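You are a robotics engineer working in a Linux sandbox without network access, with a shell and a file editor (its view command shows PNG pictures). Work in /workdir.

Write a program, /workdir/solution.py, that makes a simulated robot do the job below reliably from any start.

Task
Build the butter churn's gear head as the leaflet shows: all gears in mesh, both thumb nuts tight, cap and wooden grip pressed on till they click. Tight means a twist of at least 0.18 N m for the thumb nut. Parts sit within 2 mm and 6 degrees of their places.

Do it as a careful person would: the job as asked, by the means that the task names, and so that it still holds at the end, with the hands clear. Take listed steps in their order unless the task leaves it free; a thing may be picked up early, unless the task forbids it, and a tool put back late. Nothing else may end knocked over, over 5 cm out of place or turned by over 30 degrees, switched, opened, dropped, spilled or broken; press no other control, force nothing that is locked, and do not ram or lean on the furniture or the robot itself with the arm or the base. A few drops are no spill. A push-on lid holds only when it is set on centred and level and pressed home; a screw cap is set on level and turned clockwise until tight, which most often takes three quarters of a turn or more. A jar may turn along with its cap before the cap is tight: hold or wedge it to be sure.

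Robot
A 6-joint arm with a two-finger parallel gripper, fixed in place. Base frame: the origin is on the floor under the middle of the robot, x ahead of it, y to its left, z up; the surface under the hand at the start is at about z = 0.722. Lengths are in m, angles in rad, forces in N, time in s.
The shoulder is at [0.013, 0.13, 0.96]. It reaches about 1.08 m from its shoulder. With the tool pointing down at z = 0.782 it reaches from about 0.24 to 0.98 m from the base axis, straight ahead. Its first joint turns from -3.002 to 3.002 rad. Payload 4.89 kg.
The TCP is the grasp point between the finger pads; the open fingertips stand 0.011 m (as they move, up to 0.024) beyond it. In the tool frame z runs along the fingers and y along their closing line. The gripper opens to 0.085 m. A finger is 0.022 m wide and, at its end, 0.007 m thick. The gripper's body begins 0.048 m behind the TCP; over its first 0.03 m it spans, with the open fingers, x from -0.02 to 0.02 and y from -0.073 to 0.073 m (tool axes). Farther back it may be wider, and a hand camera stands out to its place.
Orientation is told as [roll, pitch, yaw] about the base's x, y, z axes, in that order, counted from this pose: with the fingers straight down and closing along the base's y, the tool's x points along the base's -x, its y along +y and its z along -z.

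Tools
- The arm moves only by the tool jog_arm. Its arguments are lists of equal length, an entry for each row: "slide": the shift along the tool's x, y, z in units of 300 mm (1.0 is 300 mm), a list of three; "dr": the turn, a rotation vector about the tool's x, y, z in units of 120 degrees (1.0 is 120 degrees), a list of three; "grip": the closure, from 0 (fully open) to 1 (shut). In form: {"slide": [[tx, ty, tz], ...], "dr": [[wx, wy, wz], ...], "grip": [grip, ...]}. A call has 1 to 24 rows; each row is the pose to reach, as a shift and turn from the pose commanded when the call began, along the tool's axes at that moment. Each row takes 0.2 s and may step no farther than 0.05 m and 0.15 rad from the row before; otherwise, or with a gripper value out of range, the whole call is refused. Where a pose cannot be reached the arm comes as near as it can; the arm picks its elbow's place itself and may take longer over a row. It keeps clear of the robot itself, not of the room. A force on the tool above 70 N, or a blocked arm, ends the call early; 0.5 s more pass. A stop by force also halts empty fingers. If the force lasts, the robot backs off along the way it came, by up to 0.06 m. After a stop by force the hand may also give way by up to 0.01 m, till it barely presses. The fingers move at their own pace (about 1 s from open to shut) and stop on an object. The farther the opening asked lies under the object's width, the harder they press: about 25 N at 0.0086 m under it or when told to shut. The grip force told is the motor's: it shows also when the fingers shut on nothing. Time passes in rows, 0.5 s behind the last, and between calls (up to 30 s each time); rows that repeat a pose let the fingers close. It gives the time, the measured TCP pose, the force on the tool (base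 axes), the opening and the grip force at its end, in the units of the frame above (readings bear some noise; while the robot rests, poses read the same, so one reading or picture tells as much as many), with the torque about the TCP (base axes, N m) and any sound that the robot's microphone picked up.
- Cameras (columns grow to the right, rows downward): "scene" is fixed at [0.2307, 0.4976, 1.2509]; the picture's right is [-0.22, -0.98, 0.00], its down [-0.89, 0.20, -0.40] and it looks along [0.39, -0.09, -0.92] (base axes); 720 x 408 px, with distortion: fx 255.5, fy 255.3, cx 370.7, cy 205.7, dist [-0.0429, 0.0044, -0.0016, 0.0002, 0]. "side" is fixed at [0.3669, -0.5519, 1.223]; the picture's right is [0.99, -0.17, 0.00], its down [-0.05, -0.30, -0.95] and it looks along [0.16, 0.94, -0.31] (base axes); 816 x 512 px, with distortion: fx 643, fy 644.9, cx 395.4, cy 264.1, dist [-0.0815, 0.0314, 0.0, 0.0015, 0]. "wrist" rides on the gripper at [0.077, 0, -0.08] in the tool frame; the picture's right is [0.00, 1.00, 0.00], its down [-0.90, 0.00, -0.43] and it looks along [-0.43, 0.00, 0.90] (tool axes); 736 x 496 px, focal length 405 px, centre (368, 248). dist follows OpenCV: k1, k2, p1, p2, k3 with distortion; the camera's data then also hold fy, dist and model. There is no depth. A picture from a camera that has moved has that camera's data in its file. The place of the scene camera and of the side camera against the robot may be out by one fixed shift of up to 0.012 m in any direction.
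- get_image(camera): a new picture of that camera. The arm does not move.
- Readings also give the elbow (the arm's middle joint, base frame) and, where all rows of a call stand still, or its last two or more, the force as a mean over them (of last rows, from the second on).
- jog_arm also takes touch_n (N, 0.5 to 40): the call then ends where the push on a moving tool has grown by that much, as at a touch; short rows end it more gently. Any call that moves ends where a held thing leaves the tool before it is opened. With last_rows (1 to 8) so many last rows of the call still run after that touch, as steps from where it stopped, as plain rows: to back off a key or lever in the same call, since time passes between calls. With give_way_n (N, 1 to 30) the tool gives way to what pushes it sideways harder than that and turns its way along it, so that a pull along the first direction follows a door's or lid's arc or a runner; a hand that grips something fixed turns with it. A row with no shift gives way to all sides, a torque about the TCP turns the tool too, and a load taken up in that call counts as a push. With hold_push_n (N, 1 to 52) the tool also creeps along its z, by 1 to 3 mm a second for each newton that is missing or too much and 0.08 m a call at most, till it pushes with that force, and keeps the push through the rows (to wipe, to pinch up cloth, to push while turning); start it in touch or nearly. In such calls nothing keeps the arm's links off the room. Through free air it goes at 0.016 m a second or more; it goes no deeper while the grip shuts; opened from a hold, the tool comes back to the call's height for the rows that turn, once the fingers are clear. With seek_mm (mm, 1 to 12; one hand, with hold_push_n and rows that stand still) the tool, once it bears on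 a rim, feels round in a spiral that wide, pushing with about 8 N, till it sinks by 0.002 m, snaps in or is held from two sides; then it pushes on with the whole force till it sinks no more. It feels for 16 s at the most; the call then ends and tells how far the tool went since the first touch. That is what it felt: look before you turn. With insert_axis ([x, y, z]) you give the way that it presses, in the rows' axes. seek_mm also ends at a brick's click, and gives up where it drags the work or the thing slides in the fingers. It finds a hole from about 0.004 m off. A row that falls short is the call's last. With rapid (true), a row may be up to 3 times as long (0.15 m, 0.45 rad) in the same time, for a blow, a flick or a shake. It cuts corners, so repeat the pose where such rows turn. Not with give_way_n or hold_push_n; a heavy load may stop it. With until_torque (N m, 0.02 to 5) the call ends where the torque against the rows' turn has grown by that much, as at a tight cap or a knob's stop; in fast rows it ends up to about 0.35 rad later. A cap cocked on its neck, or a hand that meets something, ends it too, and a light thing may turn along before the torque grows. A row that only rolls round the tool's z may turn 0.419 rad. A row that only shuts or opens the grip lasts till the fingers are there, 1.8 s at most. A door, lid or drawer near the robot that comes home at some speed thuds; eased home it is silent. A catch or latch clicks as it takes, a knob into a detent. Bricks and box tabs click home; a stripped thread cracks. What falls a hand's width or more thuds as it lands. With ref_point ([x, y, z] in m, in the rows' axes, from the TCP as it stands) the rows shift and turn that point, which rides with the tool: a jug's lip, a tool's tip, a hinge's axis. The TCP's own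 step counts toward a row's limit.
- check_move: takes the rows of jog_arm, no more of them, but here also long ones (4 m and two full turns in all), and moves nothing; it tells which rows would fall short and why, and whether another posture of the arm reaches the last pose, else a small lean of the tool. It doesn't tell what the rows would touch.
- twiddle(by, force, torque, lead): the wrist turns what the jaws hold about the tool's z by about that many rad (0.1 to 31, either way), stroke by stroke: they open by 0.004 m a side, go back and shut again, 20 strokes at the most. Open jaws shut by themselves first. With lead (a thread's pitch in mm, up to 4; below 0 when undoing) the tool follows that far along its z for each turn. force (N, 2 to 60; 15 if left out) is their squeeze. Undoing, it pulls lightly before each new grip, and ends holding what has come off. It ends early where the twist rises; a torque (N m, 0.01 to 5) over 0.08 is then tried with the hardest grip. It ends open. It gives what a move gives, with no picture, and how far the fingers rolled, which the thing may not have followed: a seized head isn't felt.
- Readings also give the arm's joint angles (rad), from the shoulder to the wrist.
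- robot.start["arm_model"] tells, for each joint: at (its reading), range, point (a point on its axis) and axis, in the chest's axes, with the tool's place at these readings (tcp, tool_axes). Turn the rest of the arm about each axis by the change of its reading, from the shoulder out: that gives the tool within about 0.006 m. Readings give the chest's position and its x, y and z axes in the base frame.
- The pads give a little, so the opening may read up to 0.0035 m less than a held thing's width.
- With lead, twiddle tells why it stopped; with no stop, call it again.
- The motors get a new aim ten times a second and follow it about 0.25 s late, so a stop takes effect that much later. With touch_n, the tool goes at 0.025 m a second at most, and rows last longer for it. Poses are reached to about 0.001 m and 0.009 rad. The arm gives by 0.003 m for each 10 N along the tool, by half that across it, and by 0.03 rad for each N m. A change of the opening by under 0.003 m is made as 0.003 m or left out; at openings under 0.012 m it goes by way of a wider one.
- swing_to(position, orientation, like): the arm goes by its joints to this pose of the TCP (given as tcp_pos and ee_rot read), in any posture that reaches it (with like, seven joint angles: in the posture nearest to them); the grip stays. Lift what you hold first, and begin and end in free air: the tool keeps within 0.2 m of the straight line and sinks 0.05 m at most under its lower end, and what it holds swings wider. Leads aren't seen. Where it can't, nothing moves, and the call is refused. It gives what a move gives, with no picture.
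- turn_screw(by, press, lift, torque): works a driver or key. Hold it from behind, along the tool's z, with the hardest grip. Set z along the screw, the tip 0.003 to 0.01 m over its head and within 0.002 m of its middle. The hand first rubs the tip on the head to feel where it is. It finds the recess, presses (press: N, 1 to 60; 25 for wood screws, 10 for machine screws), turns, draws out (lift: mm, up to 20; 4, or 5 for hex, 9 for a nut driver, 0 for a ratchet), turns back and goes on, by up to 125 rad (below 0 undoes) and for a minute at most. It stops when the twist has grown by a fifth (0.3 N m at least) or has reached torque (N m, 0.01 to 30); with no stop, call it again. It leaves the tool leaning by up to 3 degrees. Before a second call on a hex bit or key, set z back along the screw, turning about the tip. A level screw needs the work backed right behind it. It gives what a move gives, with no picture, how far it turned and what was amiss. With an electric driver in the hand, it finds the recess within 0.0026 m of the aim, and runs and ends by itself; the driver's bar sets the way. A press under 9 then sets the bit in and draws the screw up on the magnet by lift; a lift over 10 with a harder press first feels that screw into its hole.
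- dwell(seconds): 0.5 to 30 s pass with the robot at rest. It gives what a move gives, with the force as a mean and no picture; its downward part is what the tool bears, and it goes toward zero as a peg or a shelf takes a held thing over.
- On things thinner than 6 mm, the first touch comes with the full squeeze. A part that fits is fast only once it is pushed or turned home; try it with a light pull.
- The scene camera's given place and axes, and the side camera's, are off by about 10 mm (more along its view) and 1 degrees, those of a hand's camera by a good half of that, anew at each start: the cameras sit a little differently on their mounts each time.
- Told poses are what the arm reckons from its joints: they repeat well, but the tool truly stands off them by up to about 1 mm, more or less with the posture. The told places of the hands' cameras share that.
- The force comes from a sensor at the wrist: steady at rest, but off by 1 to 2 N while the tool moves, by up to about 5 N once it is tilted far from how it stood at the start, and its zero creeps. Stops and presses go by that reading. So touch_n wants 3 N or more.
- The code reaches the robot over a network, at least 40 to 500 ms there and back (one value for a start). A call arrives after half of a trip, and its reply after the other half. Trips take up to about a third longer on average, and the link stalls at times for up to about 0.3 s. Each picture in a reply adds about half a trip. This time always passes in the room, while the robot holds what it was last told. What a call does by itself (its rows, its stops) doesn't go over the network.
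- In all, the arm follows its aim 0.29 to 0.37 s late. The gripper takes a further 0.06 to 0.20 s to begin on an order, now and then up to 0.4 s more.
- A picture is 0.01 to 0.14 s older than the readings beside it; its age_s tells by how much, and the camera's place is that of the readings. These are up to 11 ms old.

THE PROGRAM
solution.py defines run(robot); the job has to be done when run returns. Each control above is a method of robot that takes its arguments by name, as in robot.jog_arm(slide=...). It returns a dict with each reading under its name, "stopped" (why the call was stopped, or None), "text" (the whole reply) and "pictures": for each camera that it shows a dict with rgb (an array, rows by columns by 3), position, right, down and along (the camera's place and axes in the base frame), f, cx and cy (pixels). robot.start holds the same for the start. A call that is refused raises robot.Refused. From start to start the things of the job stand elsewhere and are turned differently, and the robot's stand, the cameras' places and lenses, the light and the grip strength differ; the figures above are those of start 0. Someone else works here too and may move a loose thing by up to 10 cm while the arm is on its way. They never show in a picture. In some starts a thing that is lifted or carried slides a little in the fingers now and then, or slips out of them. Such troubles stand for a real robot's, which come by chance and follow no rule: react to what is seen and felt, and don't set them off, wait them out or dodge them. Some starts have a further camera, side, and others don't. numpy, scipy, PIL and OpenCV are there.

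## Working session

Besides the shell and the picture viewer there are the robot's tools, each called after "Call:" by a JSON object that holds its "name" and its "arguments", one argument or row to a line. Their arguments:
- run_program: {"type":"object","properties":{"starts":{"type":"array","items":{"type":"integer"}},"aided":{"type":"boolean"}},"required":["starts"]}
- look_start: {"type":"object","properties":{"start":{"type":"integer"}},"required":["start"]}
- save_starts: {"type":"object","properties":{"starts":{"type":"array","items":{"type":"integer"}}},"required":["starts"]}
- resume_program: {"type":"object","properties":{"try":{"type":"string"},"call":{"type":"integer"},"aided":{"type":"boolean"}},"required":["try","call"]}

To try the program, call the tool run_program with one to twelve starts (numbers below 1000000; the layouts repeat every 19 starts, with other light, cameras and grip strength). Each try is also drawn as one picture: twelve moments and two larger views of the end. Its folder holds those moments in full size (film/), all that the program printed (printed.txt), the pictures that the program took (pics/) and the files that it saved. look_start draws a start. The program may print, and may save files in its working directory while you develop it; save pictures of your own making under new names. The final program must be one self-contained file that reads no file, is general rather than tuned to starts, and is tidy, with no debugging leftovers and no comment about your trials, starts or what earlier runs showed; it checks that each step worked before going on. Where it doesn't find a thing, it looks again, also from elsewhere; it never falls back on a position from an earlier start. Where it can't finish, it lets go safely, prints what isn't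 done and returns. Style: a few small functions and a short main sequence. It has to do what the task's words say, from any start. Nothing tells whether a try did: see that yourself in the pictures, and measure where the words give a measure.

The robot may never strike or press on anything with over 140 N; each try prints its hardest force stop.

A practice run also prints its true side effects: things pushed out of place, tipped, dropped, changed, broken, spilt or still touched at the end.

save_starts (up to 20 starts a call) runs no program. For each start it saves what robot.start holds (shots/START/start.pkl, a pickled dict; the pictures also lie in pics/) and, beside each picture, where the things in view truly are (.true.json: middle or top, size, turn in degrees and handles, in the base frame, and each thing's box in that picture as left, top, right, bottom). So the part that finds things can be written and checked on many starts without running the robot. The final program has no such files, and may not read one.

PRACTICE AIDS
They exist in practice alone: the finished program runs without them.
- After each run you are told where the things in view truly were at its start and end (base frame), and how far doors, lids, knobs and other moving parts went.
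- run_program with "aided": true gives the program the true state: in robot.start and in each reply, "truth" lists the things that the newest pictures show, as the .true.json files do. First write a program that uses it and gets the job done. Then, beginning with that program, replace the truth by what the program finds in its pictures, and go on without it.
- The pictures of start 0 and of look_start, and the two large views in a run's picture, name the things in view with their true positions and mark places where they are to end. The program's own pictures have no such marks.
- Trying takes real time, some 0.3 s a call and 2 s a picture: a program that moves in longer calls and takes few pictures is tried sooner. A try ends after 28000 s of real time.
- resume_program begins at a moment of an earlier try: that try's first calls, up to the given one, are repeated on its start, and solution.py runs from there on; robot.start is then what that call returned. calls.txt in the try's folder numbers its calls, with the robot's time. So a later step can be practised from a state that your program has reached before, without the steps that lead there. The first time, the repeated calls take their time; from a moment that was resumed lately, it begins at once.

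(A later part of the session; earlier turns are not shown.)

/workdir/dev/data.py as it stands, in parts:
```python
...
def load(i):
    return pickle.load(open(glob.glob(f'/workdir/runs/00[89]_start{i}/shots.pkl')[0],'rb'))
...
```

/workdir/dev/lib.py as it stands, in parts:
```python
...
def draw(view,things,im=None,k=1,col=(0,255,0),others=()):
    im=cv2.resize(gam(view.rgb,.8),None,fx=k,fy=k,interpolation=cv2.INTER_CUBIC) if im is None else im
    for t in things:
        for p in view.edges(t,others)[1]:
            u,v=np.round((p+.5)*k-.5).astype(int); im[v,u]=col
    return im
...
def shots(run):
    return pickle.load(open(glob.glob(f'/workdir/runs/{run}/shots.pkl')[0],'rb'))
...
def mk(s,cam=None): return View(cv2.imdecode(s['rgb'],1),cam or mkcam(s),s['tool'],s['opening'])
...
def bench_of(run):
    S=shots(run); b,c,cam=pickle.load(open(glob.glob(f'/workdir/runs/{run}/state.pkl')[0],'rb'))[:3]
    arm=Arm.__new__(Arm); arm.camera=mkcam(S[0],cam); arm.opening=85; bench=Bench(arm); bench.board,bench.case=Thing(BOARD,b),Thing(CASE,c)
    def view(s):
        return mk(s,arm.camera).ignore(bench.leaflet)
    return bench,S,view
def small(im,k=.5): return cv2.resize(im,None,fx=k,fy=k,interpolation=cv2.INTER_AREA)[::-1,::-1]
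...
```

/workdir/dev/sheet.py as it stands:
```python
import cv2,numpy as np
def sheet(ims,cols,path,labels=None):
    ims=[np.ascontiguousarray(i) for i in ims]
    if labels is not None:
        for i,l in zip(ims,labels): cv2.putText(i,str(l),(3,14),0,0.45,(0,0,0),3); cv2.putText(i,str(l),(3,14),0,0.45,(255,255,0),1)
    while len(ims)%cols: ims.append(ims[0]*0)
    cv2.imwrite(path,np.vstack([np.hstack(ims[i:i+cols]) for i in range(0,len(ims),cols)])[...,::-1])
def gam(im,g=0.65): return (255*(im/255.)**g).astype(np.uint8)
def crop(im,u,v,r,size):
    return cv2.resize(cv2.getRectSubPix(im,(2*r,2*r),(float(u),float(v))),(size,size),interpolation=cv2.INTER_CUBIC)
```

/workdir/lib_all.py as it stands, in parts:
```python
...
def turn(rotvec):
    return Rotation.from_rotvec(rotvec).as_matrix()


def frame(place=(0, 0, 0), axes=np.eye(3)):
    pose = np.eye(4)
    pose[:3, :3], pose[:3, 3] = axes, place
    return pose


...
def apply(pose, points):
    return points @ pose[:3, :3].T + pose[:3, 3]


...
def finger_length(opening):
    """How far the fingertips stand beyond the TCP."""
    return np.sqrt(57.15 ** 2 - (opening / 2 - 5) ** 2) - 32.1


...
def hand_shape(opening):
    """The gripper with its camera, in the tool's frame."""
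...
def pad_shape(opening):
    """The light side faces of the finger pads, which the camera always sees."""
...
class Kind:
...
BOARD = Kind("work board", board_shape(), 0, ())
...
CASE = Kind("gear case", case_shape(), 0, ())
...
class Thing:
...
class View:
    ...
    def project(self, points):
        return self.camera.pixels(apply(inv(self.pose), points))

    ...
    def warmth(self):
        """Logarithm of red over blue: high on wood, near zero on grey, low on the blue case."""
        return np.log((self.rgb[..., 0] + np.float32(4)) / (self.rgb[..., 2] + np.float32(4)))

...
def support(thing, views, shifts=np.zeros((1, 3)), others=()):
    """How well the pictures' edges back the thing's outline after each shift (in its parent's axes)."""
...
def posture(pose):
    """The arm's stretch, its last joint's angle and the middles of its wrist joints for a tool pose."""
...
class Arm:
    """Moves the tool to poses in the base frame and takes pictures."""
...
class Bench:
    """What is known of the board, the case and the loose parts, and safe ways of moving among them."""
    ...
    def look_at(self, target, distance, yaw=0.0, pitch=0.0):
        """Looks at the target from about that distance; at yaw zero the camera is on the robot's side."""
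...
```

Call:
{"name": "run_program", "arguments": {
  "starts": [29,30,50,32,33,34,35,36,37],
  "aided": true
}}

```text
start 29: the program crashed; ended at 26 s after 14 calls; force stops 0; side effects: none; picture: runs/017_start29/film.png
truly, at the start (base frame, m): gear case middle [0.566, 0.556, 0.781], turned -21.0 degrees; wide bush middle [0.169, 0.695, 0.737], turned 3.0 degrees; pinion middle [0.777, 0.252, 0.739], turned 37.0 degrees; collar middle [0.595, 0.27, 0.738], turned 163.0 degrees; pinion middle [0.481, 0.334, 0.737], turned 86.0 degrees; collar middle [0.576, 0.312, 0.738], turned -114.0 degrees; double gear middle [0.405, 0.753, 0.746], turned -101.0 degrees; drive gear middle [0.405, 0.482, 0.76], turned 123.0 degrees; pillar middle [0.822, 0.158, 0.747], turned -116.0 degrees; pillar middle [0.54, 0.243, 0.731], turned -46.0 degrees; bridge middle [0.759, 0.349, 0.746], turned -45.0 degrees; crank middle [0.105, 0.735, 0.749], turned 46.0 degrees; thumb nut middle [0.797, 0.394, 0.738], turned -99.0 degrees; thumb nut middle [0.645, 0.298, 0.738], turned -153.0 degrees; axle cap middle [0.525, 0.372, 0.739], turned 3.0 degrees; wooden grip middle [0.319, 0.838, 0.744], turned 129.0 degrees
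truly, at the end (base frame, m): gear case middle [0.566, 0.556, 0.781], turned -21.0 degrees; wide bush middle [0.169, 0.695, 0.737], turned 3.0 degrees; pinion middle [0.777, 0.252, 0.739], turned 37.0 degrees; collar middle [0.595, 0.27, 0.738], turned 163.0 degrees; pinion middle [0.481, 0.334, 0.737], turned 86.0 degrees; collar middle [0.576, 0.312, 0.738], turned -114.0 degrees; double gear middle [0.405, 0.753, 0.746], turned -101.0 degrees; drive gear middle [0.405, 0.482, 0.76], turned 123.0 degrees; pillar middle [0.822, 0.158, 0.747], turned -116.0 degrees; pillar middle [0.54, 0.243, 0.731], turned -46.0 degrees; bridge middle [0.759, 0.349, 0.746], turned -45.0 degrees; crank middle [0.105, 0.735, 0.749], turned 46.0 degrees; thumb nut middle [0.797, 0.394, 0.738], turned -99.0 degrees; thumb nut middle [0.645, 0.298, 0.738], turned -153.0 degrees; axle cap middle [0.525, 0.372, 0.739], turned 3.0 degrees; wooden grip middle [0.319, 0.838, 0.744], turned 129.0 degrees
board 0.42733923 [606. 594. 727.]
board 0.42733923 [606. 594. 727.]
board 0.42733923 [606. 594. 727.]
blue 0.82356036 [569.83 551.29 752.  ]
real 29.75131869316101 cpu 5.296125527
Traceback (most recent call last):
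  File "solution.py", line 724, in run
    STATE['tag']='cal'; calibrate(bench)
                        ~~~~~~~~~^^^^^^^
  File "solution.py", line 666, in calibrate
    views = [bench.look_at(apply(case.pose, np.array([x, 0, 45])), distance, yaw, pitch)
             ~~~~~~~~~~~~~^^^^^^^^^^^^^^^^^^^^^^^^^^^^^^^^^^^^^^^^^^^^^^^^^^^^^^^^^^^^^^
  File "solution.py", line 615, in look_at
    self.travel(tool)
    ~~~~~~~~~~~^^^^^^
  File "solution.py", line 601, in travel
    raise Trouble(f"the arm stopped on its way ({self.arm.reply['stopped']})")
<run_path>.Trouble: the arm stopped on its way (None)

start 30: the program crashed; ended at 13 s after 8 calls; force stops 0; side effects: none; picture: runs/017_start30/film.png
truly, at the start (base frame, m): gear case middle [0.453, 0.392, 0.779], turned -131.0 degrees; wide bush middle [0.692, 0.374, 0.737], turned -96.0 degrees; pinion middle [0.684, 0.442, 0.739], turned 155.0 degrees; collar middle [0.702, 0.015, 0.73], turned 144.0 degrees; pinion middle [0.577, 0.17, 0.739], turned 154.0 degrees; collar middle [0.695, 0.199, 0.738], turned -153.0 degrees; double gear middle [0.588, 0.517, 0.746], turned -128.0 degrees; drive gear middle [0.302, 0.507, 0.76], turned 68.0 degrees; pillar middle [0.563, 0.271, 0.747], turned 145.0 degrees; pillar middle [0.717, 0.148, 0.747], turned -9.0 degrees; bridge middle [0.81, 0.215, 0.746], turned -45.0 degrees; crank middle [0.335, 0.697, 0.749], turned -136.0 degrees; thumb nut middle [0.772, 0.35, 0.738], turned -12.0 degrees; thumb nut middle [0.773, -0.003, 0.738], turned -141.0 degrees; axle cap middle [0.183, 0.633, 0.739], turned 125.0 degrees; wooden grip middle [0.601, 0.369, 0.744], turned 115.0 degrees
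truly, at the end (base frame, m): gear case middle [0.453, 0.392, 0.779], turned -131.0 degrees; wide bush middle [0.692, 0.374, 0.737], turned -96.0 degrees; pinion middle [0.684, 0.442, 0.739], turned 155.0 degrees; collar middle [0.702, 0.015, 0.73], turned 144.0 degrees; pinion middle [0.577, 0.17, 0.739], turned 154.0 degrees; collar middle [0.695, 0.199, 0.738], turned -153.0 degrees; double gear middle [0.588, 0.517, 0.746], turned -128.0 degrees; drive gear middle [0.302, 0.507, 0.76], turned 68.0 degrees; pillar middle [0.563, 0.271, 0.747], turned 145.0 degrees; pillar middle [0.717, 0.148, 0.747], turned -9.0 degrees; bridge middle [0.81, 0.215, 0.746], turned -45.0 degrees; crank middle [0.335, 0.697, 0.749], turned -136.0 degrees; thumb nut middle [0.772, 0.35, 0.738], turned -12.0 degrees; thumb nut middle [0.773, -0.003, 0.738], turned -141.0 degrees; axle cap middle [0.183, 0.633, 0.739], turned 125.0 degrees; wooden grip middle [0.601, 0.369, 0.744], turned 115.0 degrees
board 0.5371498 [654. 462. 727.]
blue 0.3644954 [459.  386.9 752. ]
real 13.93375277519226 cpu 2.280918355
Traceback (most recent call last):
  File "solution.py", line 723, in run
    bench.case=Thing(CASE,find_blue(views,bench.board.middle,600,4))
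                          ~~~~~~~~~^^^^^^^^^^^^^^^^^^^^^^^^^^^^^^^^
  File "solution.py", line 656, in find_blue
    raise Trouble("the case is not in sight")
<run_path>.Trouble: the case is not in sight

start 50: the program ran to its end; ended at 80 s after 43 calls; force stops 0; side effects: none; picture: runs/017_start50/film.png
truly, at the start (base frame, m): gear case middle [0.609, 0.445, 0.779], turned 55.0 degrees; wide bush middle [0.78, 0.51, 0.737], turned -33.0 degrees; pinion middle [0.847, 0.296, 0.739], turned -30.0 degrees; collar middle [0.661, 0.305, 0.738], turned 133.0 degrees; pinion middle [0.953, 0.059, 0.739], turned 153.0 degrees; collar middle [1.001, 0.318, 0.738], turned 19.0 degrees; double gear middle [0.578, 0.757, 0.746], turned -143.0 degrees; drive gear middle [0.435, 0.677, 0.76], turned 22.0 degrees; pillar middle [0.702, 0.337, 0.747], turned 148.0 degrees; pillar middle [0.878, 0.044, 0.731], turned 133.0 degrees; bridge middle [0.946, 0.294, 0.746], turned -46.0 degrees; crank middle [0.467, 0.814, 0.749], turned 148.0 degrees; thumb nut middle [0.937, 0.207, 0.738], turned -172.0 degrees; thumb nut middle [1.04, 0.161, 0.738], turned -52.0 degrees; axle cap middle [0.729, 0.605, 0.739], turned -53.0 degrees; wooden grip middle [0.689, 0.656, 0.744], turned 125.0 degrees
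truly, at the end (base frame, m): gear case middle [0.609, 0.445, 0.779], turned 55.0 degrees; wide bush middle [0.78, 0.51, 0.737], turned -33.0 degrees; pinion middle [0.847, 0.296, 0.739], turned -30.0 degrees; collar middle [0.661, 0.305, 0.738], turned 133.0 degrees; pinion middle [0.953, 0.059, 0.739], turned 153.0 degrees; collar middle [1.001, 0.318, 0.738], turned 19.0 degrees; double gear middle [0.578, 0.757, 0.746], turned -143.0 degrees; drive gear middle [0.435, 0.677, 0.76], turned 22.0 degrees; pillar middle [0.702, 0.337, 0.747], turned 148.0 degrees; pillar middle [0.878, 0.044, 0.731], turned 133.0 degrees; bridge middle [0.946, 0.294, 0.746], turned -46.0 degrees; crank middle [0.467, 0.814, 0.749], turned 148.0 degrees; thumb nut middle [0.937, 0.207, 0.738], turned -172.0 degrees; thumb nut middle [1.04, 0.161, 0.738], turned -52.0 degrees; axle cap middle [0.729, 0.605, 0.739], turned -53.0 degrees; wooden grip middle [0.689, 0.656, 0.744], turned 125.0 degrees
board 0.5646454 [774. 540. 727.]
blue 0.86562365 [595.87 440.96 752.  ]
blue 0.6517233 [609.87 446.96 752.  ]
cal 0.3413156577683249 [0.44] [0.91] [ 2.97  8.15  0.44 -0.31 -0.36  0.13] case [609.72 447.13 729.14] [-0.01 -0.01  1.  ]
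[0.66]
real 74.66773056983948 cpu 7.066069297

start 32: the program ran to its end; ended at 75 s after 43 calls; force stops 0; side effects: none; picture: runs/017_start32/film.png
truly, at the start (base frame, m): gear case middle [0.609, 0.393, 0.781], turned -135.0 degrees; wide bush middle [0.312, 0.527, 0.737], turned 85.0 degrees; pinion middle [0.811, 0.399, 0.739], turned 159.0 degrees; collar middle [0.809, 0.183, 0.738], turned 112.0 degrees; pinion middle [0.784, 0.136, 0.739], turned -20.0 degrees; collar middle [0.644, 0.179, 0.738], turned -113.0 degrees; double gear middle [0.475, 0.566, 0.746], turned 33.0 degrees; drive gear middle [0.187, 0.737, 0.76], turned 102.0 degrees; pillar middle [0.476, 0.478, 0.747], turned 22.0 degrees; pillar middle [0.504, 0.422, 0.747], turned -106.0 degrees; bridge middle [0.791, 0.31, 0.746], turned -44.0 degrees; crank middle [0.355, 0.724, 0.749], turned 73.0 degrees; thumb nut middle [0.865, 0.343, 0.738], turned 158.0 degrees; thumb nut middle [0.716, 0.091, 0.732], turned -132.0 degrees; axle cap middle [0.255, 0.649, 0.739], turned -84.0 degrees; wooden grip middle [0.415, 0.485, 0.744], turned 138.0 degrees
truly, at the end (base frame, m): gear case middle [0.609, 0.393, 0.781], turned -135.0 degrees; wide bush middle [0.312, 0.527, 0.737], turned 85.0 degrees; pinion middle [0.811, 0.399, 0.739], turned 159.0 degrees; collar middle [0.809, 0.183, 0.738], turned 112.0 degrees; pinion middle [0.784, 0.136, 0.739], turned -20.0 degrees; collar middle [0.644, 0.179, 0.738], turned -113.0 degrees; double gear middle [0.475, 0.566, 0.746], turned 33.0 degrees; drive gear middle [0.187, 0.737, 0.76], turned 102.0 degrees; pillar middle [0.476, 0.478, 0.747], turned 22.0 degrees; pillar middle [0.504, 0.422, 0.747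], turned -106.0 degrees; bridge middle [0.791, 0.31, 0.746], turned -44.0 degrees; crank middle [0.355, 0.724, 0.749], turned 73.0 degrees; thumb nut middle [0.865, 0.343, 0.738], turned 158.0 degrees; thumb nut middle [0.716, 0.091, 0.732], turned -132.0 degrees; axle cap middle [0.255, 0.649, 0.739], turned -84.0 degrees; wooden grip middle [0.415, 0.485, 0.744], turned 138.0 degrees
board 0.61474437 [624. 564. 727.]
blue 0.872977 [614.16 396.32 752.  ]
blue 0.78419036 [608.16 392.32 752.  ]
cal 0.5353273129037117 [0.59] [0.9] [ 0.57 -7.84  1.85 -0.05 -0.15 -0.06] case [608.42 393.22 731.41] [-0. -0.  1.]
[0.71]
real 72.32728147506714 cpu 6.934253095

start 33: the program ran to its end; ended at 72 s after 43 calls; force stops 0; side effects: none; picture: runs/017_start33/film.png
truly, at the start (base frame, m): gear case middle [0.718, 0.461, 0.781], turned -43.0 degrees; wide bush middle [0.599, 0.446, 0.737], turned -67.0 degrees; pinion middle [0.877, 0.485, 0.739], turned -98.0 degrees; collar middle [0.732, 0.298, 0.738], turned -20.0 degrees; pinion middle [0.669, 0.389, 0.739], turned 29.0 degrees; collar middle [0.905, 0.079, 0.738], turned 156.0 degrees; double gear middle [0.448, 0.503, 0.746], turned 29.0 degrees; drive gear middle [0.318, 0.71, 0.76], turned 171.0 degrees; pillar middle [0.766, 0.528, 0.747], turned -57.0 degrees; pillar middle [0.971, 0.048, 0.747], turned 96.0 degrees; bridge middle [0.957, 0.293, 0.746], turned -43.0 degrees; crank middle [0.445, 0.67, 0.749], turned 70.0 degrees; thumb nut middle [0.813, 0.161, 0.738], turned 111.0 degrees; thumb nut middle [1.033, 0.143, 0.738], turned 19.0 degrees; axle cap middle [0.569, 0.392, 0.739], turned 4.0 degrees; wooden grip middle [0.572, 0.683, 0.744], turned -7.0 degrees
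truly, at the end (base frame, m): gear case middle [0.718, 0.461, 0.781], turned -43.0 degrees; wide bush middle [0.599, 0.446, 0.737], turned -67.0 degrees; pinion middle [0.877, 0.485, 0.739], turned -98.0 degrees; collar middle [0.732, 0.298, 0.738], turned -20.0 degrees; pinion middle [0.669, 0.389, 0.739], turned 29.0 degrees; collar middle [0.905, 0.079, 0.738], turned 156.0 degrees; double gear middle [0.448, 0.503, 0.746], turned 29.0 degrees; drive gear middle [0.318, 0.71, 0.76], turned 171.0 degrees; pillar middle [0.766, 0.528, 0.747], turned -57.0 degrees; pillar middle [0.971, 0.048, 0.747], turned 96.0 degrees; bridge middle [0.957, 0.293, 0.746], turned -43.0 degrees; crank middle [0.445, 0.67, 0.749], turned 70.0 degrees; thumb nut middle [0.813, 0.161, 0.738], turned 111.0 degrees; thumb nut middle [1.033, 0.143, 0.738], turned 19.0 degrees; axle cap middle [0.569, 0.392, 0.739], turned 4.0 degrees; wooden grip middle [0.572, 0.683, 0.744], turned -7.0 degrees
board 0.5859395 [774. 534. 727.]
blue 0.81922126 [703.31 459.05 752.  ]
blue 0.6886812 [717.31 461.05 752.  ]
cal 0.4189503631966095 [0.56] [0.89] [-8.05  5.93  0.21 -0.31  0.17 -0.19] case [717.74 460.85 731.63] [-0.  0.  1.]
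[0.66]
real 69.37058591842651 cpu 6.970700973

start 34: the program ran to its end; ended at 84 s after 43 calls; force stops 0; side effects: none; picture: runs/017_start34/film.png
truly, at the start (base frame, m): gear case middle [0.513, 0.304, 0.781], turned -47.0 degrees; wide bush middle [0.34, 0.706, 0.737], turned 5.0 degrees; pinion middle [0.723, 0.02, 0.736], turned 161.0 degrees; collar middle [0.783, -0.042, 0.729], turned 154.0 degrees; pinion middle [0.781, 0.136, 0.739], turned -57.0 degrees; collar middle [0.676, 0.231, 0.738], turned 26.0 degrees; double gear middle [0.391, 0.541, 0.746], turned -142.0 degrees; drive gear middle [0.213, 0.608, 0.76], turned 69.0 degrees; pillar middle [0.666, 0.168, 0.747], turned 158.0 degrees; pillar middle [0.623, 0.094, 0.731], turned -46.0 degrees; bridge middle [0.843, 0.199, 0.746], turned -45.0 degrees; crank middle [0.47, 0.668, 0.749], turned -58.0 degrees; thumb nut middle [0.877, 0.264, 0.738], turned -54.0 degrees; thumb nut middle [0.818, 0.0, 0.738], turned 172.0 degrees; axle cap middle [0.557, 0.533, 0.739], turned -27.0 degrees; wooden grip middle [0.44, 0.615, 0.744], turned -59.0 degrees
truly, at the end (base frame, m): gear case middle [0.513, 0.304, 0.781], turned -47.0 degrees; wide bush middle [0.34, 0.706, 0.737], turned 5.0 degrees; pinion middle [0.723, 0.02, 0.736], turned 161.0 degrees; collar middle [0.783, -0.042, 0.729], turned 154.0 degrees; pinion middle [0.781, 0.136, 0.739], turned -57.0 degrees; collar middle [0.676, 0.231, 0.738], turned 26.0 degrees; double gear middle [0.391, 0.541, 0.746], turned -142.0 degrees; drive gear middle [0.213, 0.608, 0.76], turned 69.0 degrees; pillar middle [0.666, 0.168, 0.747], turned 158.0 degrees; pillar middle [0.623, 0.094, 0.731], turned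 -46.0 degrees; bridge middle [0.843, 0.199, 0.746], turned -45.0 degrees; crank middle [0.47, 0.668, 0.749], turned -58.0 degrees; thumb nut middle [0.877, 0.264, 0.738], turned -54.0 degrees; thumb nut middle [0.818, 0.0, 0.738], turned 172.0 degrees; axle cap middle [0.557, 0.533, 0.739], turned -27.0 degrees; wooden grip middle [0.44, 0.615, 0.744], turned -59.0 degrees
board 0.5174439 [678. 450. 727.]
blue 0.55976415 [513.67 314.92 752.  ]
blue 0.5840555 [511.67 304.92 752.  ]
cal 0.25834359393423245 [0.37] [0.75] [-3.98 -4.54 15.34 -0.02 -0.39 -0.18] case [511.58 304.   729.73] [ 0. -0.  1.]
[0.61]
real 72.5542049407959 cpu 6.830195785

start 35: the program ran to its end; ended at 79 s after 45 calls; force stops 0; side effects: none; picture: runs/017_start35/film.png
truly, at the start (base frame, m): gear case middle [0.624, 0.58, 0.781], turned -45.0 degrees; wide bush middle [0.567, 0.497, 0.737], turned -162.0 degrees; pinion middle [0.695, 0.417, 0.739], turned -98.0 degrees; collar middle [0.57, 0.379, 0.729], turned 96.0 degrees; pinion middle [0.889, 0.482, 0.739], turned 42.0 degrees; collar middle [0.767, 0.244, 0.738], turned 17.0 degrees; double gear middle [0.459, 0.578, 0.746], turned 42.0 degrees; drive gear middle [0.265, 0.785, 0.76], turned -63.0 degrees; pillar middle [0.825, 0.56, 0.747], turned 57.0 degrees; pillar middle [0.521, 0.547, 0.747], turned 20.0 degrees; bridge middle [0.858, 0.403, 0.746], turned -45.0 degrees; crank middle [0.374, 0.728, 0.749], turned -160.0 degrees; thumb nut middle [0.862, 0.232, 0.738], turned 125.0 degrees; thumb nut middle [0.617, 0.411, 0.738], turned -168.0 degrees; axle cap middle [0.702, 0.659, 0.739], turned -166.0 degrees; wooden grip middle [0.479, 0.681, 0.744], turned -74.0 degrees
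truly, at the end (base frame, m): gear case middle [0.624, 0.58, 0.781], turned -45.0 degrees; wide bush middle [0.567, 0.497, 0.737], turned -162.0 degrees; pinion middle [0.695, 0.417, 0.739], turned -98.0 degrees; collar middle [0.57, 0.379, 0.729], turned 96.0 degrees; pinion middle [0.889, 0.482, 0.739], turned 42.0 degrees; collar middle [0.767, 0.244, 0.738], turned 17.0 degrees; double gear middle [0.459, 0.578, 0.746], turned 42.0 degrees; drive gear middle [0.265, 0.785, 0.76], turned -63.0 degrees; pillar middle [0.825, 0.56, 0.747], turned 57.0 degrees; pillar middle [0.521, 0.547, 0.747], turned 20.0 degrees; bridge middle [0.858, 0.403, 0.746], turned -45.0 degrees; crank middle [0.374, 0.728, 0.749], turned -160.0 degrees; thumb nut middle [0.862, 0.232, 0.738], turned 125.0 degrees; thumb nut middle [0.617, 0.411, 0.738], turned -168.0 degrees; axle cap middle [0.702, 0.659, 0.739], turned -166.0 degrees; wooden grip middle [0.479, 0.681, 0.744], turned -74.0 degrees
board 0.39437068 [702. 642. 727.]
board 0.6080107 [702. 642. 727.]
blue 0.7197988 [630.96 569.66 752.  ]
blue 0.6401069 [624.96 577.66 752.  ]
cal 0.25915526004533207 [0.29] [0.81] [ 2.39 -2.14 -4.09  0.32  0.46 -0.18] case [623.76 577.38 728.94] [-0.    0.01  1.  ]
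[0.59]
real 75.29110884666443 cpu 8.030361185

start 36: the program ran to its end; ended at 79 s after 43 calls; force stops 0; side effects: none; picture: runs/017_start36/film.png
truly, at the start (base frame, m): gear case middle [0.672, 0.539, 0.781], turned 140.0 degrees; wide bush middle [0.374, 0.731, 0.737], turned 40.0 degrees; pinion middle [0.489, 0.387, 0.735], turned 87.0 degrees; collar middle [0.635, 0.338, 0.738], turned -163.0 degrees; pinion middle [0.728, 0.337, 0.739], turned -127.0 degrees; collar middle [0.938, 0.386, 0.738], turned -1.0 degrees; double gear middle [0.412, 0.591, 0.746], turned -111.0 degrees; drive gear middle [0.311, 0.645, 0.76], turned 77.0 degrees; pillar middle [0.876, 0.407, 0.747], turned 60.0 degrees; pillar middle [0.871, 0.129, 0.747], turned -167.0 degrees; bridge middle [0.889, 0.298, 0.746], turned -45.0 degrees; crank middle [0.418, 0.802, 0.749], turned -138.0 degrees; thumb nut middle [0.802, 0.176, 0.738], turned 57.0 degrees; thumb nut middle [0.968, 0.326, 0.738], turned -146.0 degrees; axle cap middle [0.459, 0.682, 0.739], turned 78.0 degrees; wooden grip middle [0.51, 0.76, 0.744], turned 12.0 degrees
truly, at the end (base frame, m): gear case middle [0.672, 0.539, 0.781], turned 140.0 degrees; wide bush middle [0.374, 0.731, 0.737], turned 40.0 degrees; pinion middle [0.489, 0.387, 0.735], turned 87.0 degrees; collar middle [0.635, 0.338, 0.738], turned -163.0 degrees; pinion middle [0.728, 0.337, 0.739], turned -127.0 degrees; collar middle [0.938, 0.386, 0.738], turned -1.0 degrees; double gear middle [0.412, 0.591, 0.746], turned -111.0 degrees; drive gear middle [0.311, 0.645, 0.76], turned 77.0 degrees; pillar middle [0.876, 0.407, 0.747], turned 60.0 degrees; pillar middle [0.871, 0.129, 0.747],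 turned -167.0 degrees; bridge middle [0.889, 0.298, 0.746], turned -45.0 degrees; crank middle [0.418, 0.802, 0.749], turned -138.0 degrees; thumb nut middle [0.802, 0.176, 0.738], turned 57.0 degrees; thumb nut middle [0.968, 0.326, 0.738], turned -146.0 degrees; axle cap middle [0.459, 0.682, 0.739], turned 78.0 degrees; wooden grip middle [0.51, 0.76, 0.744], turned 12.0 degrees
board 0.6603621 [720. 552. 727.]
blue 0.7034025 [664.77 540.88 752.  ]
blue 0.7300613 [670.77 538.88 752.  ]
cal 0.321587038192813 [0.57] [0.89] [-4.31 -5.46 -0.21 -0.28 -0.38 -0.08] case [671.56 538.53 731.45] [0. 0. 1.]
[0.72]
real 72.69301795959473 cpu 6.860298956

start 37: the program ran to its end; ended at 80 s after 43 calls; force stops 0; side effects: none; picture: runs/017_start37/film.png
truly, at the start (base frame, m): gear case middle [0.61, 0.435, 0.781], turned -44.0 degrees; wide bush middle [0.442, 0.468, 0.737], turned 31.0 degrees; pinion middle [0.641, 0.522, 0.739], turned 43.0 degrees; collar middle [0.906, 0.105, 0.738], turned -60.0 degrees; pinion middle [0.727, 0.466, 0.739], turned -128.0 degrees; collar middle [0.564, 0.266, 0.738], turned -168.0 degrees; double gear middle [0.47, 0.356, 0.746], turned -20.0 degrees; drive gear middle [0.248, 0.6, 0.76], turned -179.0 degrees; pillar middle [0.586, 0.563, 0.747], turned 165.0 degrees; pillar middle [0.808, 0.03, 0.747], turned -125.0 degrees; bridge middle [0.847, 0.264, 0.746], turned -44.0 degrees; crank middle [0.422, 0.717, 0.749], turned 163.0 degrees; thumb nut middle [0.869, 0.084, 0.738], turned -27.0 degrees; thumb nut middle [0.637, 0.169, 0.735], turned 129.0 degrees; axle cap middle [0.535, 0.389, 0.739], turned -46.0 degrees; wooden grip middle [0.548, 0.648, 0.744], turned -8.0 degrees
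truly, at the end (base frame, m): gear case middle [0.61, 0.435, 0.781], turned -44.0 degrees; wide bush middle [0.442, 0.468, 0.737], turned 31.0 degrees; pinion middle [0.641, 0.522, 0.739], turned 43.0 degrees; collar middle [0.906, 0.105, 0.738], turned -60.0 degrees; pinion middle [0.727, 0.466, 0.739], turned -128.0 degrees; collar middle [0.564, 0.266, 0.738], turned -168.0 degrees; double gear middle [0.47, 0.356, 0.746], turned -20.0 degrees; drive gear middle [0.248, 0.6, 0.76], turned -179.0 degrees; pillar middle [0.586, 0.563, 0.747], turned 165.0 degrees; pillar middle [0.808, 0.03, 0.747], turned -125.0 degrees; bridge middle [0.847, 0.264, 0.746], turned -44.0 degrees; crank middle [0.422, 0.717, 0.749], turned 163.0 degrees; thumb nut middle [0.869, 0.084, 0.738], turned -27.0 degrees; thumb nut middle [0.637, 0.169, 0.735], turned 129.0 degrees; axle cap middle [0.535, 0.389, 0.739], turned -46.0 degrees; wooden grip middle [0.548, 0.648, 0.744], turned -8.0 degrees
board 0.54056835 [684. 510. 727.]
blue 0.8368351 [612.14 437.42 752.  ]
blue 0.73866665 [608.14 435.42 752.  ]
cal 0.4259975280624155 [0.56] [0.87] [ -5.13  -4.07 -11.71   0.     0.28  -0.03] case [609.17 435.78 730.96] [-0.  0.  1.]
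[0.69]
real 73.22013258934021 cpu 7.060240422
```

```bash
cd /workdir
tail -4 runs/016_start23/calls.txt; cat > dev/b4.py <<'E'
from lib import *
ims=[]
for r in ['016_start23','016_start28','017_start30','016_start20','017_start34','017_start35']:
    S=shots(r); 
    for i in (0,-1) if len(S)<9 else (4,6): ims.append(small(mk(S[i]).rgb,.5))
    if len(S)<9: print(r,S[-1]['tool'][:3,3],posture(S[-1]['tool'])[:2])
sheet(ims,4,'/workdir/pics/t.png')
import os
for d in sorted(glob.glob('/workdir/runs/01[567]*')):
    S=pickle.load(open(d+'/shots.pkl','rb')); v=mk(S[0]); w=v.warmth(); h=hand_shape(85).corners
    pads=[v.project(apply(v.tool,np.array([11,s*(v.opening/2+4.3),finger_length(v.opening)-20.]))) for s in(-1,1)]
    T={t['name']:1000*np.array(t['centre']) for s in S[:3] for t in s['truth']}
    c=v.project(T['gear case']-30*Z).astype(int).clip(10,[725,485])
    print(d[-7:],'warmth pct',np.percentile(w[v.covered==0],[1,5,15,30,50,80]),'case',np.median(w[c[1]-8:c[1]+8,c[0]-8:c[0]+8]).round(2))
E
./py dev/b4.py
```

```text
11 22.5 s jog_arm
12 22.8 s get_image
13 26.5 s jog_arm
14 28.0 s jog_arm
016_start23 [-324.7  398.  1130.4] (np.float64(568.7440003873347), np.float64(-0.06788207289419354))
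016_start28 [-322.4  397.  1129.7] (np.float64(565.0032602387665), np.float64(-0.07627815620969414))
017_start30 [ 178.8  572.3 1130. ] (np.float64(584.8786869769779), np.float64(-0.13638143826893745))
start19 warmth pct [-0.53  0.08  0.17  0.2   0.89  1.12] case -0.53
start31 warmth pct [-0.77 -0.61 -0.03  0.    0.67  0.95] case -0.68
start20 warmth pct [-0.36 -0.08  0.08  0.2   0.25  0.89] case -0.25
start21 warmth pct [-0.46 -0.32  0.1   0.17  0.23  0.52] case -0.43
start22 warmth pct [0.12 0.17 0.18 0.27 0.83 1.03] case 0.18
start23 warmth pct [0.06 0.21 0.25 0.84 1.16 1.42] case 0.2
start24 warmth pct [-0.42 -0.26  0.09  0.19  0.25  0.37] case -0.37
start25 warmth pct [-0.51  0.06  0.22  0.27  0.84  1.17] case -0.51
start26 warmth pct [-0.36 -0.15  0.09  0.22  0.25  1.03] case -0.23
start27 warmth pct [-0.7  -0.56  0.04  0.07  0.14  0.97] case -0.63
start28 warmth pct [0.1  0.2  0.22 0.75 0.99 1.17] case 0.18
start38 warmth pct [-0.47 -0.18  0.11  0.17  0.37  0.93] case -0.4
start29 warmth pct [-0.39  0.12  0.13  0.68  0.95  1.2 ] case -0.51
start30 warmth pct [-0.29 -0.05  0.07  0.14  0.17  0.43] case -0.07
start32 warmth pct [-0.59 -0.45  0.06  0.16  0.2   0.89] case -0.51
start33 warmth pct [-0.47  0.07  0.23  0.26  0.74  1.07] case -0.44
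start34 warmth pct [-0.35 -0.19  0.14  0.2   0.24  0.33] case -0.16
start35 warmth pct [0.06 0.12 0.17 0.47 0.89 1.09] case 0.16
start36 warmth pct [-0.66 -0.25  0.06  0.08  0.16  0.94] case -0.65
start37 warmth pct [-0.57 -0.27  0.14  0.18  0.71  1.02] case -0.59
start50 warmth pct [-0.47 -0.17  0.13  0.17  0.26  1.  ] case -0.44
```

View /workdir/pics/t.png

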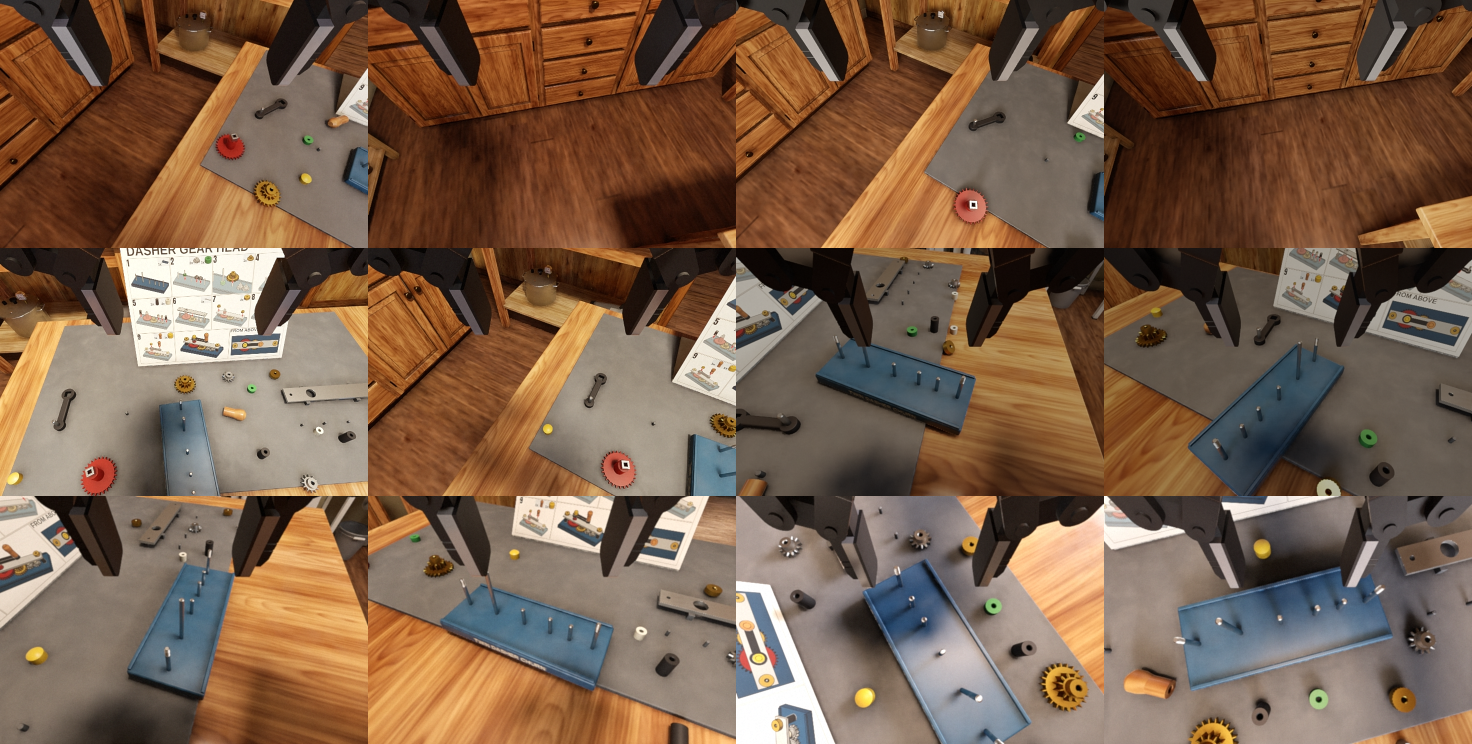

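```bash
cd /workdir && cat > dev/b5.py <<'E'
from lib import *
ims=[]
for r in ['016_start20','017_start34','017_start35']:
    bench,S,view=bench_of(r); V=[view(s) for s in S if s['tag']=='cal']
    print(r,[support(bench.case,[v])[0].round(2) for v in V])
    for v in V[0:6:2]:
        im=draw(v,[bench.case,Thing(Kind('pads',pad_shape(v.opening),0,()),np.eye(4),True)],k=2,col=(255,255,0)); u,w=(2*v.project(apply(bench.case.pose,Z*40))).astype(int)
        ims.append(im[max(w-200,0):,max(u-250,0):][:400,:500][::-1,::-1])
sheet(ims,3,'/workdir/pics/t.png')
E
./py dev/b5.py; cat > dev/m6.py <<'E'
def run(robot):
    S=_pk.load(open('/workdir/runs/016_start23/shots.pkl','rb'))
    robot.start=dict(robot.dwell(seconds=.5),pictures=robot.get_image(camera='wrist')['pictures'])
    bench=Bench(Arm(robot)); bench.arm.closure=1-60/85.3
    bench.board=Thing(BOARD,frame([735,520,722],turn(-Z*.79))); bench.case=Thing(CASE,frame([640,475,731],turn(-Z*.9)))
    try: bench.look_at(apply(bench.case.pose,np.array([30,0,45.])),240,-2,.2)
    except Trouble as t: print(t,bench.arm.reply['text'][:700])
E
./build dev/hooks.py dev/m6.py
```

```text
016_start20 [np.float64(0.06), np.float64(0.21), np.float64(0.38), np.float64(0.65), np.float64(0.14), np.float64(0.13)]
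017_start34 [np.float64(0.2), np.float64(0.35), np.float64(0.5), np.float64(0.68), np.float64(0.22), np.float64(0.18)]
017_start35 [np.float64(0.12), np.float64(0.54), np.float64(0.46), np.float64(0.19), np.float64(0.15), np.float64(0.12)]
```

View /workdir/pics/t.png

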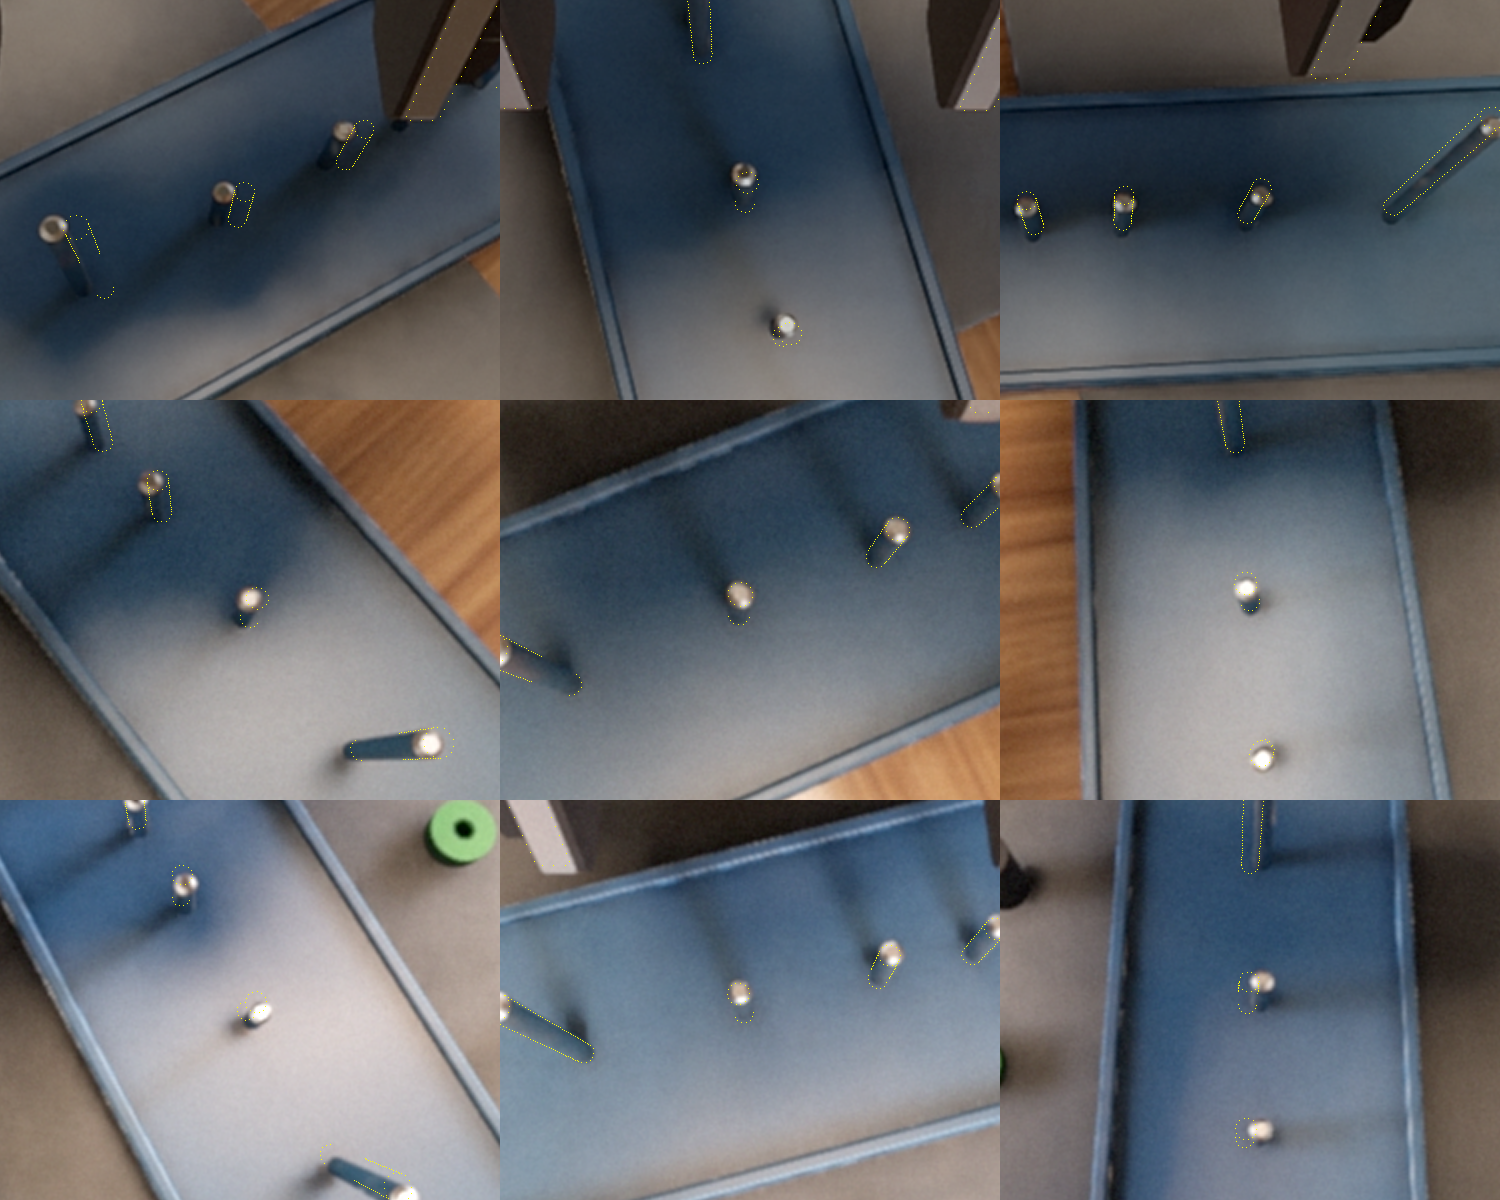

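Call:
{"name": "resume_program", "arguments": {
  "try": "016_start23",
  "call": 12
}}

```text
start 23: the program ran to its end; ended at 27 s after 3 calls; force stops 0; side effects: none; picture: runs/018_start23/film.png
truly, at the start (base frame, m): gear case middle [0.64, 0.48, 0.781], turned -52.0 degrees; wide bush middle [0.507, 0.662, 0.737], turned -124.0 degrees; pinion middle [0.711, 0.177, 0.739], turned 132.0 degrees; collar middle [0.947, 0.129, 0.738], turned 84.0 degrees; pinion middle [0.9, 0.35, 0.739], turned 22.0 degrees; collar middle [0.964, 0.323, 0.738], turned 47.0 degrees; double gear middle [0.341, 0.57, 0.746], turned -68.0 degrees; drive gear middle [0.307, 0.7, 0.76], turned 180.0 degrees; pillar middle [0.748, 0.317, 0.747], turned -61.0 degrees; pillar middle [0.989, 0.241, 0.747], turned -67.0 degrees; bridge middle [0.892, 0.269, 0.746], turned -46.0 degrees; crank middle [0.467, 0.78, 0.749], turned -166.0 degrees; thumb nut middle [0.564, 0.395, 0.738], turned 148.0 degrees; thumb nut middle [0.872, 0.126, 0.738], turned 82.0 degrees; axle cap middle [0.44, 0.575, 0.739], turned 109.0 degrees; wooden grip middle [0.614, 0.69, 0.744], turned 6.0 degrees
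truly, at the end (base frame, m): gear case middle [0.64, 0.48, 0.781], turned -52.0 degrees; wide bush middle [0.507, 0.662, 0.737], turned -124.0 degrees; pinion middle [0.711, 0.177, 0.739], turned 132.0 degrees; collar middle [0.947, 0.129, 0.738], turned 84.0 degrees; pinion middle [0.9, 0.35, 0.739], turned 22.0 degrees; collar middle [0.964, 0.323, 0.738], turned 47.0 degrees; double gear middle [0.341, 0.57, 0.746], turned -68.0 degrees; drive gear middle [0.307, 0.7, 0.76], turned 180.0 degrees; pillar middle [0.748, 0.317, 0.747], turned -61.0 degrees; pillar middle [0.989, 0.241, 0.747], turned -67.0 degrees; bridge middle [0.892, 0.269, 0.746], turned -46.0 degrees; crank middle [0.467, 0.78, 0.749], turned -166.0 degrees; thumb nut middle [0.564, 0.395, 0.738], turned 148.0 degrees; thumb nut middle [0.872, 0.126, 0.738], turned 82.0 degrees; axle cap middle [0.44, 0.575, 0.739], turned 109.0 degrees; wooden grip middle [0.614, 0.69, 0.744], turned 6.0 degrees
the arm stopped on its way (None) time: 26.6
tcp_pos: [-0.3218, 0.3984, 1.1304]
ee_rot: [0.014, -0.129, 2.145]
ft_force: [-0.4, 0.7, -0.4]
moment: [-0.11, -0.05, 0.01]
gripper_width: 0.0603
grasp_force: 0.0
joint angles: [2.079, 0.03, 0.0, 1.609, 1.768, 1.548, -0.065]
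elbow: [0.0479, 0.008, 1.3852]
out of reach, approached as far as the arm can: row 2 (row 2: the arm would meet the robot's body; short by 0.033 m and 0.122 rad)
joints allow a turn about the tool's z of: [2.967, -2.967]
chest position: [-0.0001, 0.0002, 0.96]
chest axes: [[1.0, 0.0, 0.0], [0.0, 1.0, 0.0], [0.0, 0.0, 1.0]]
```

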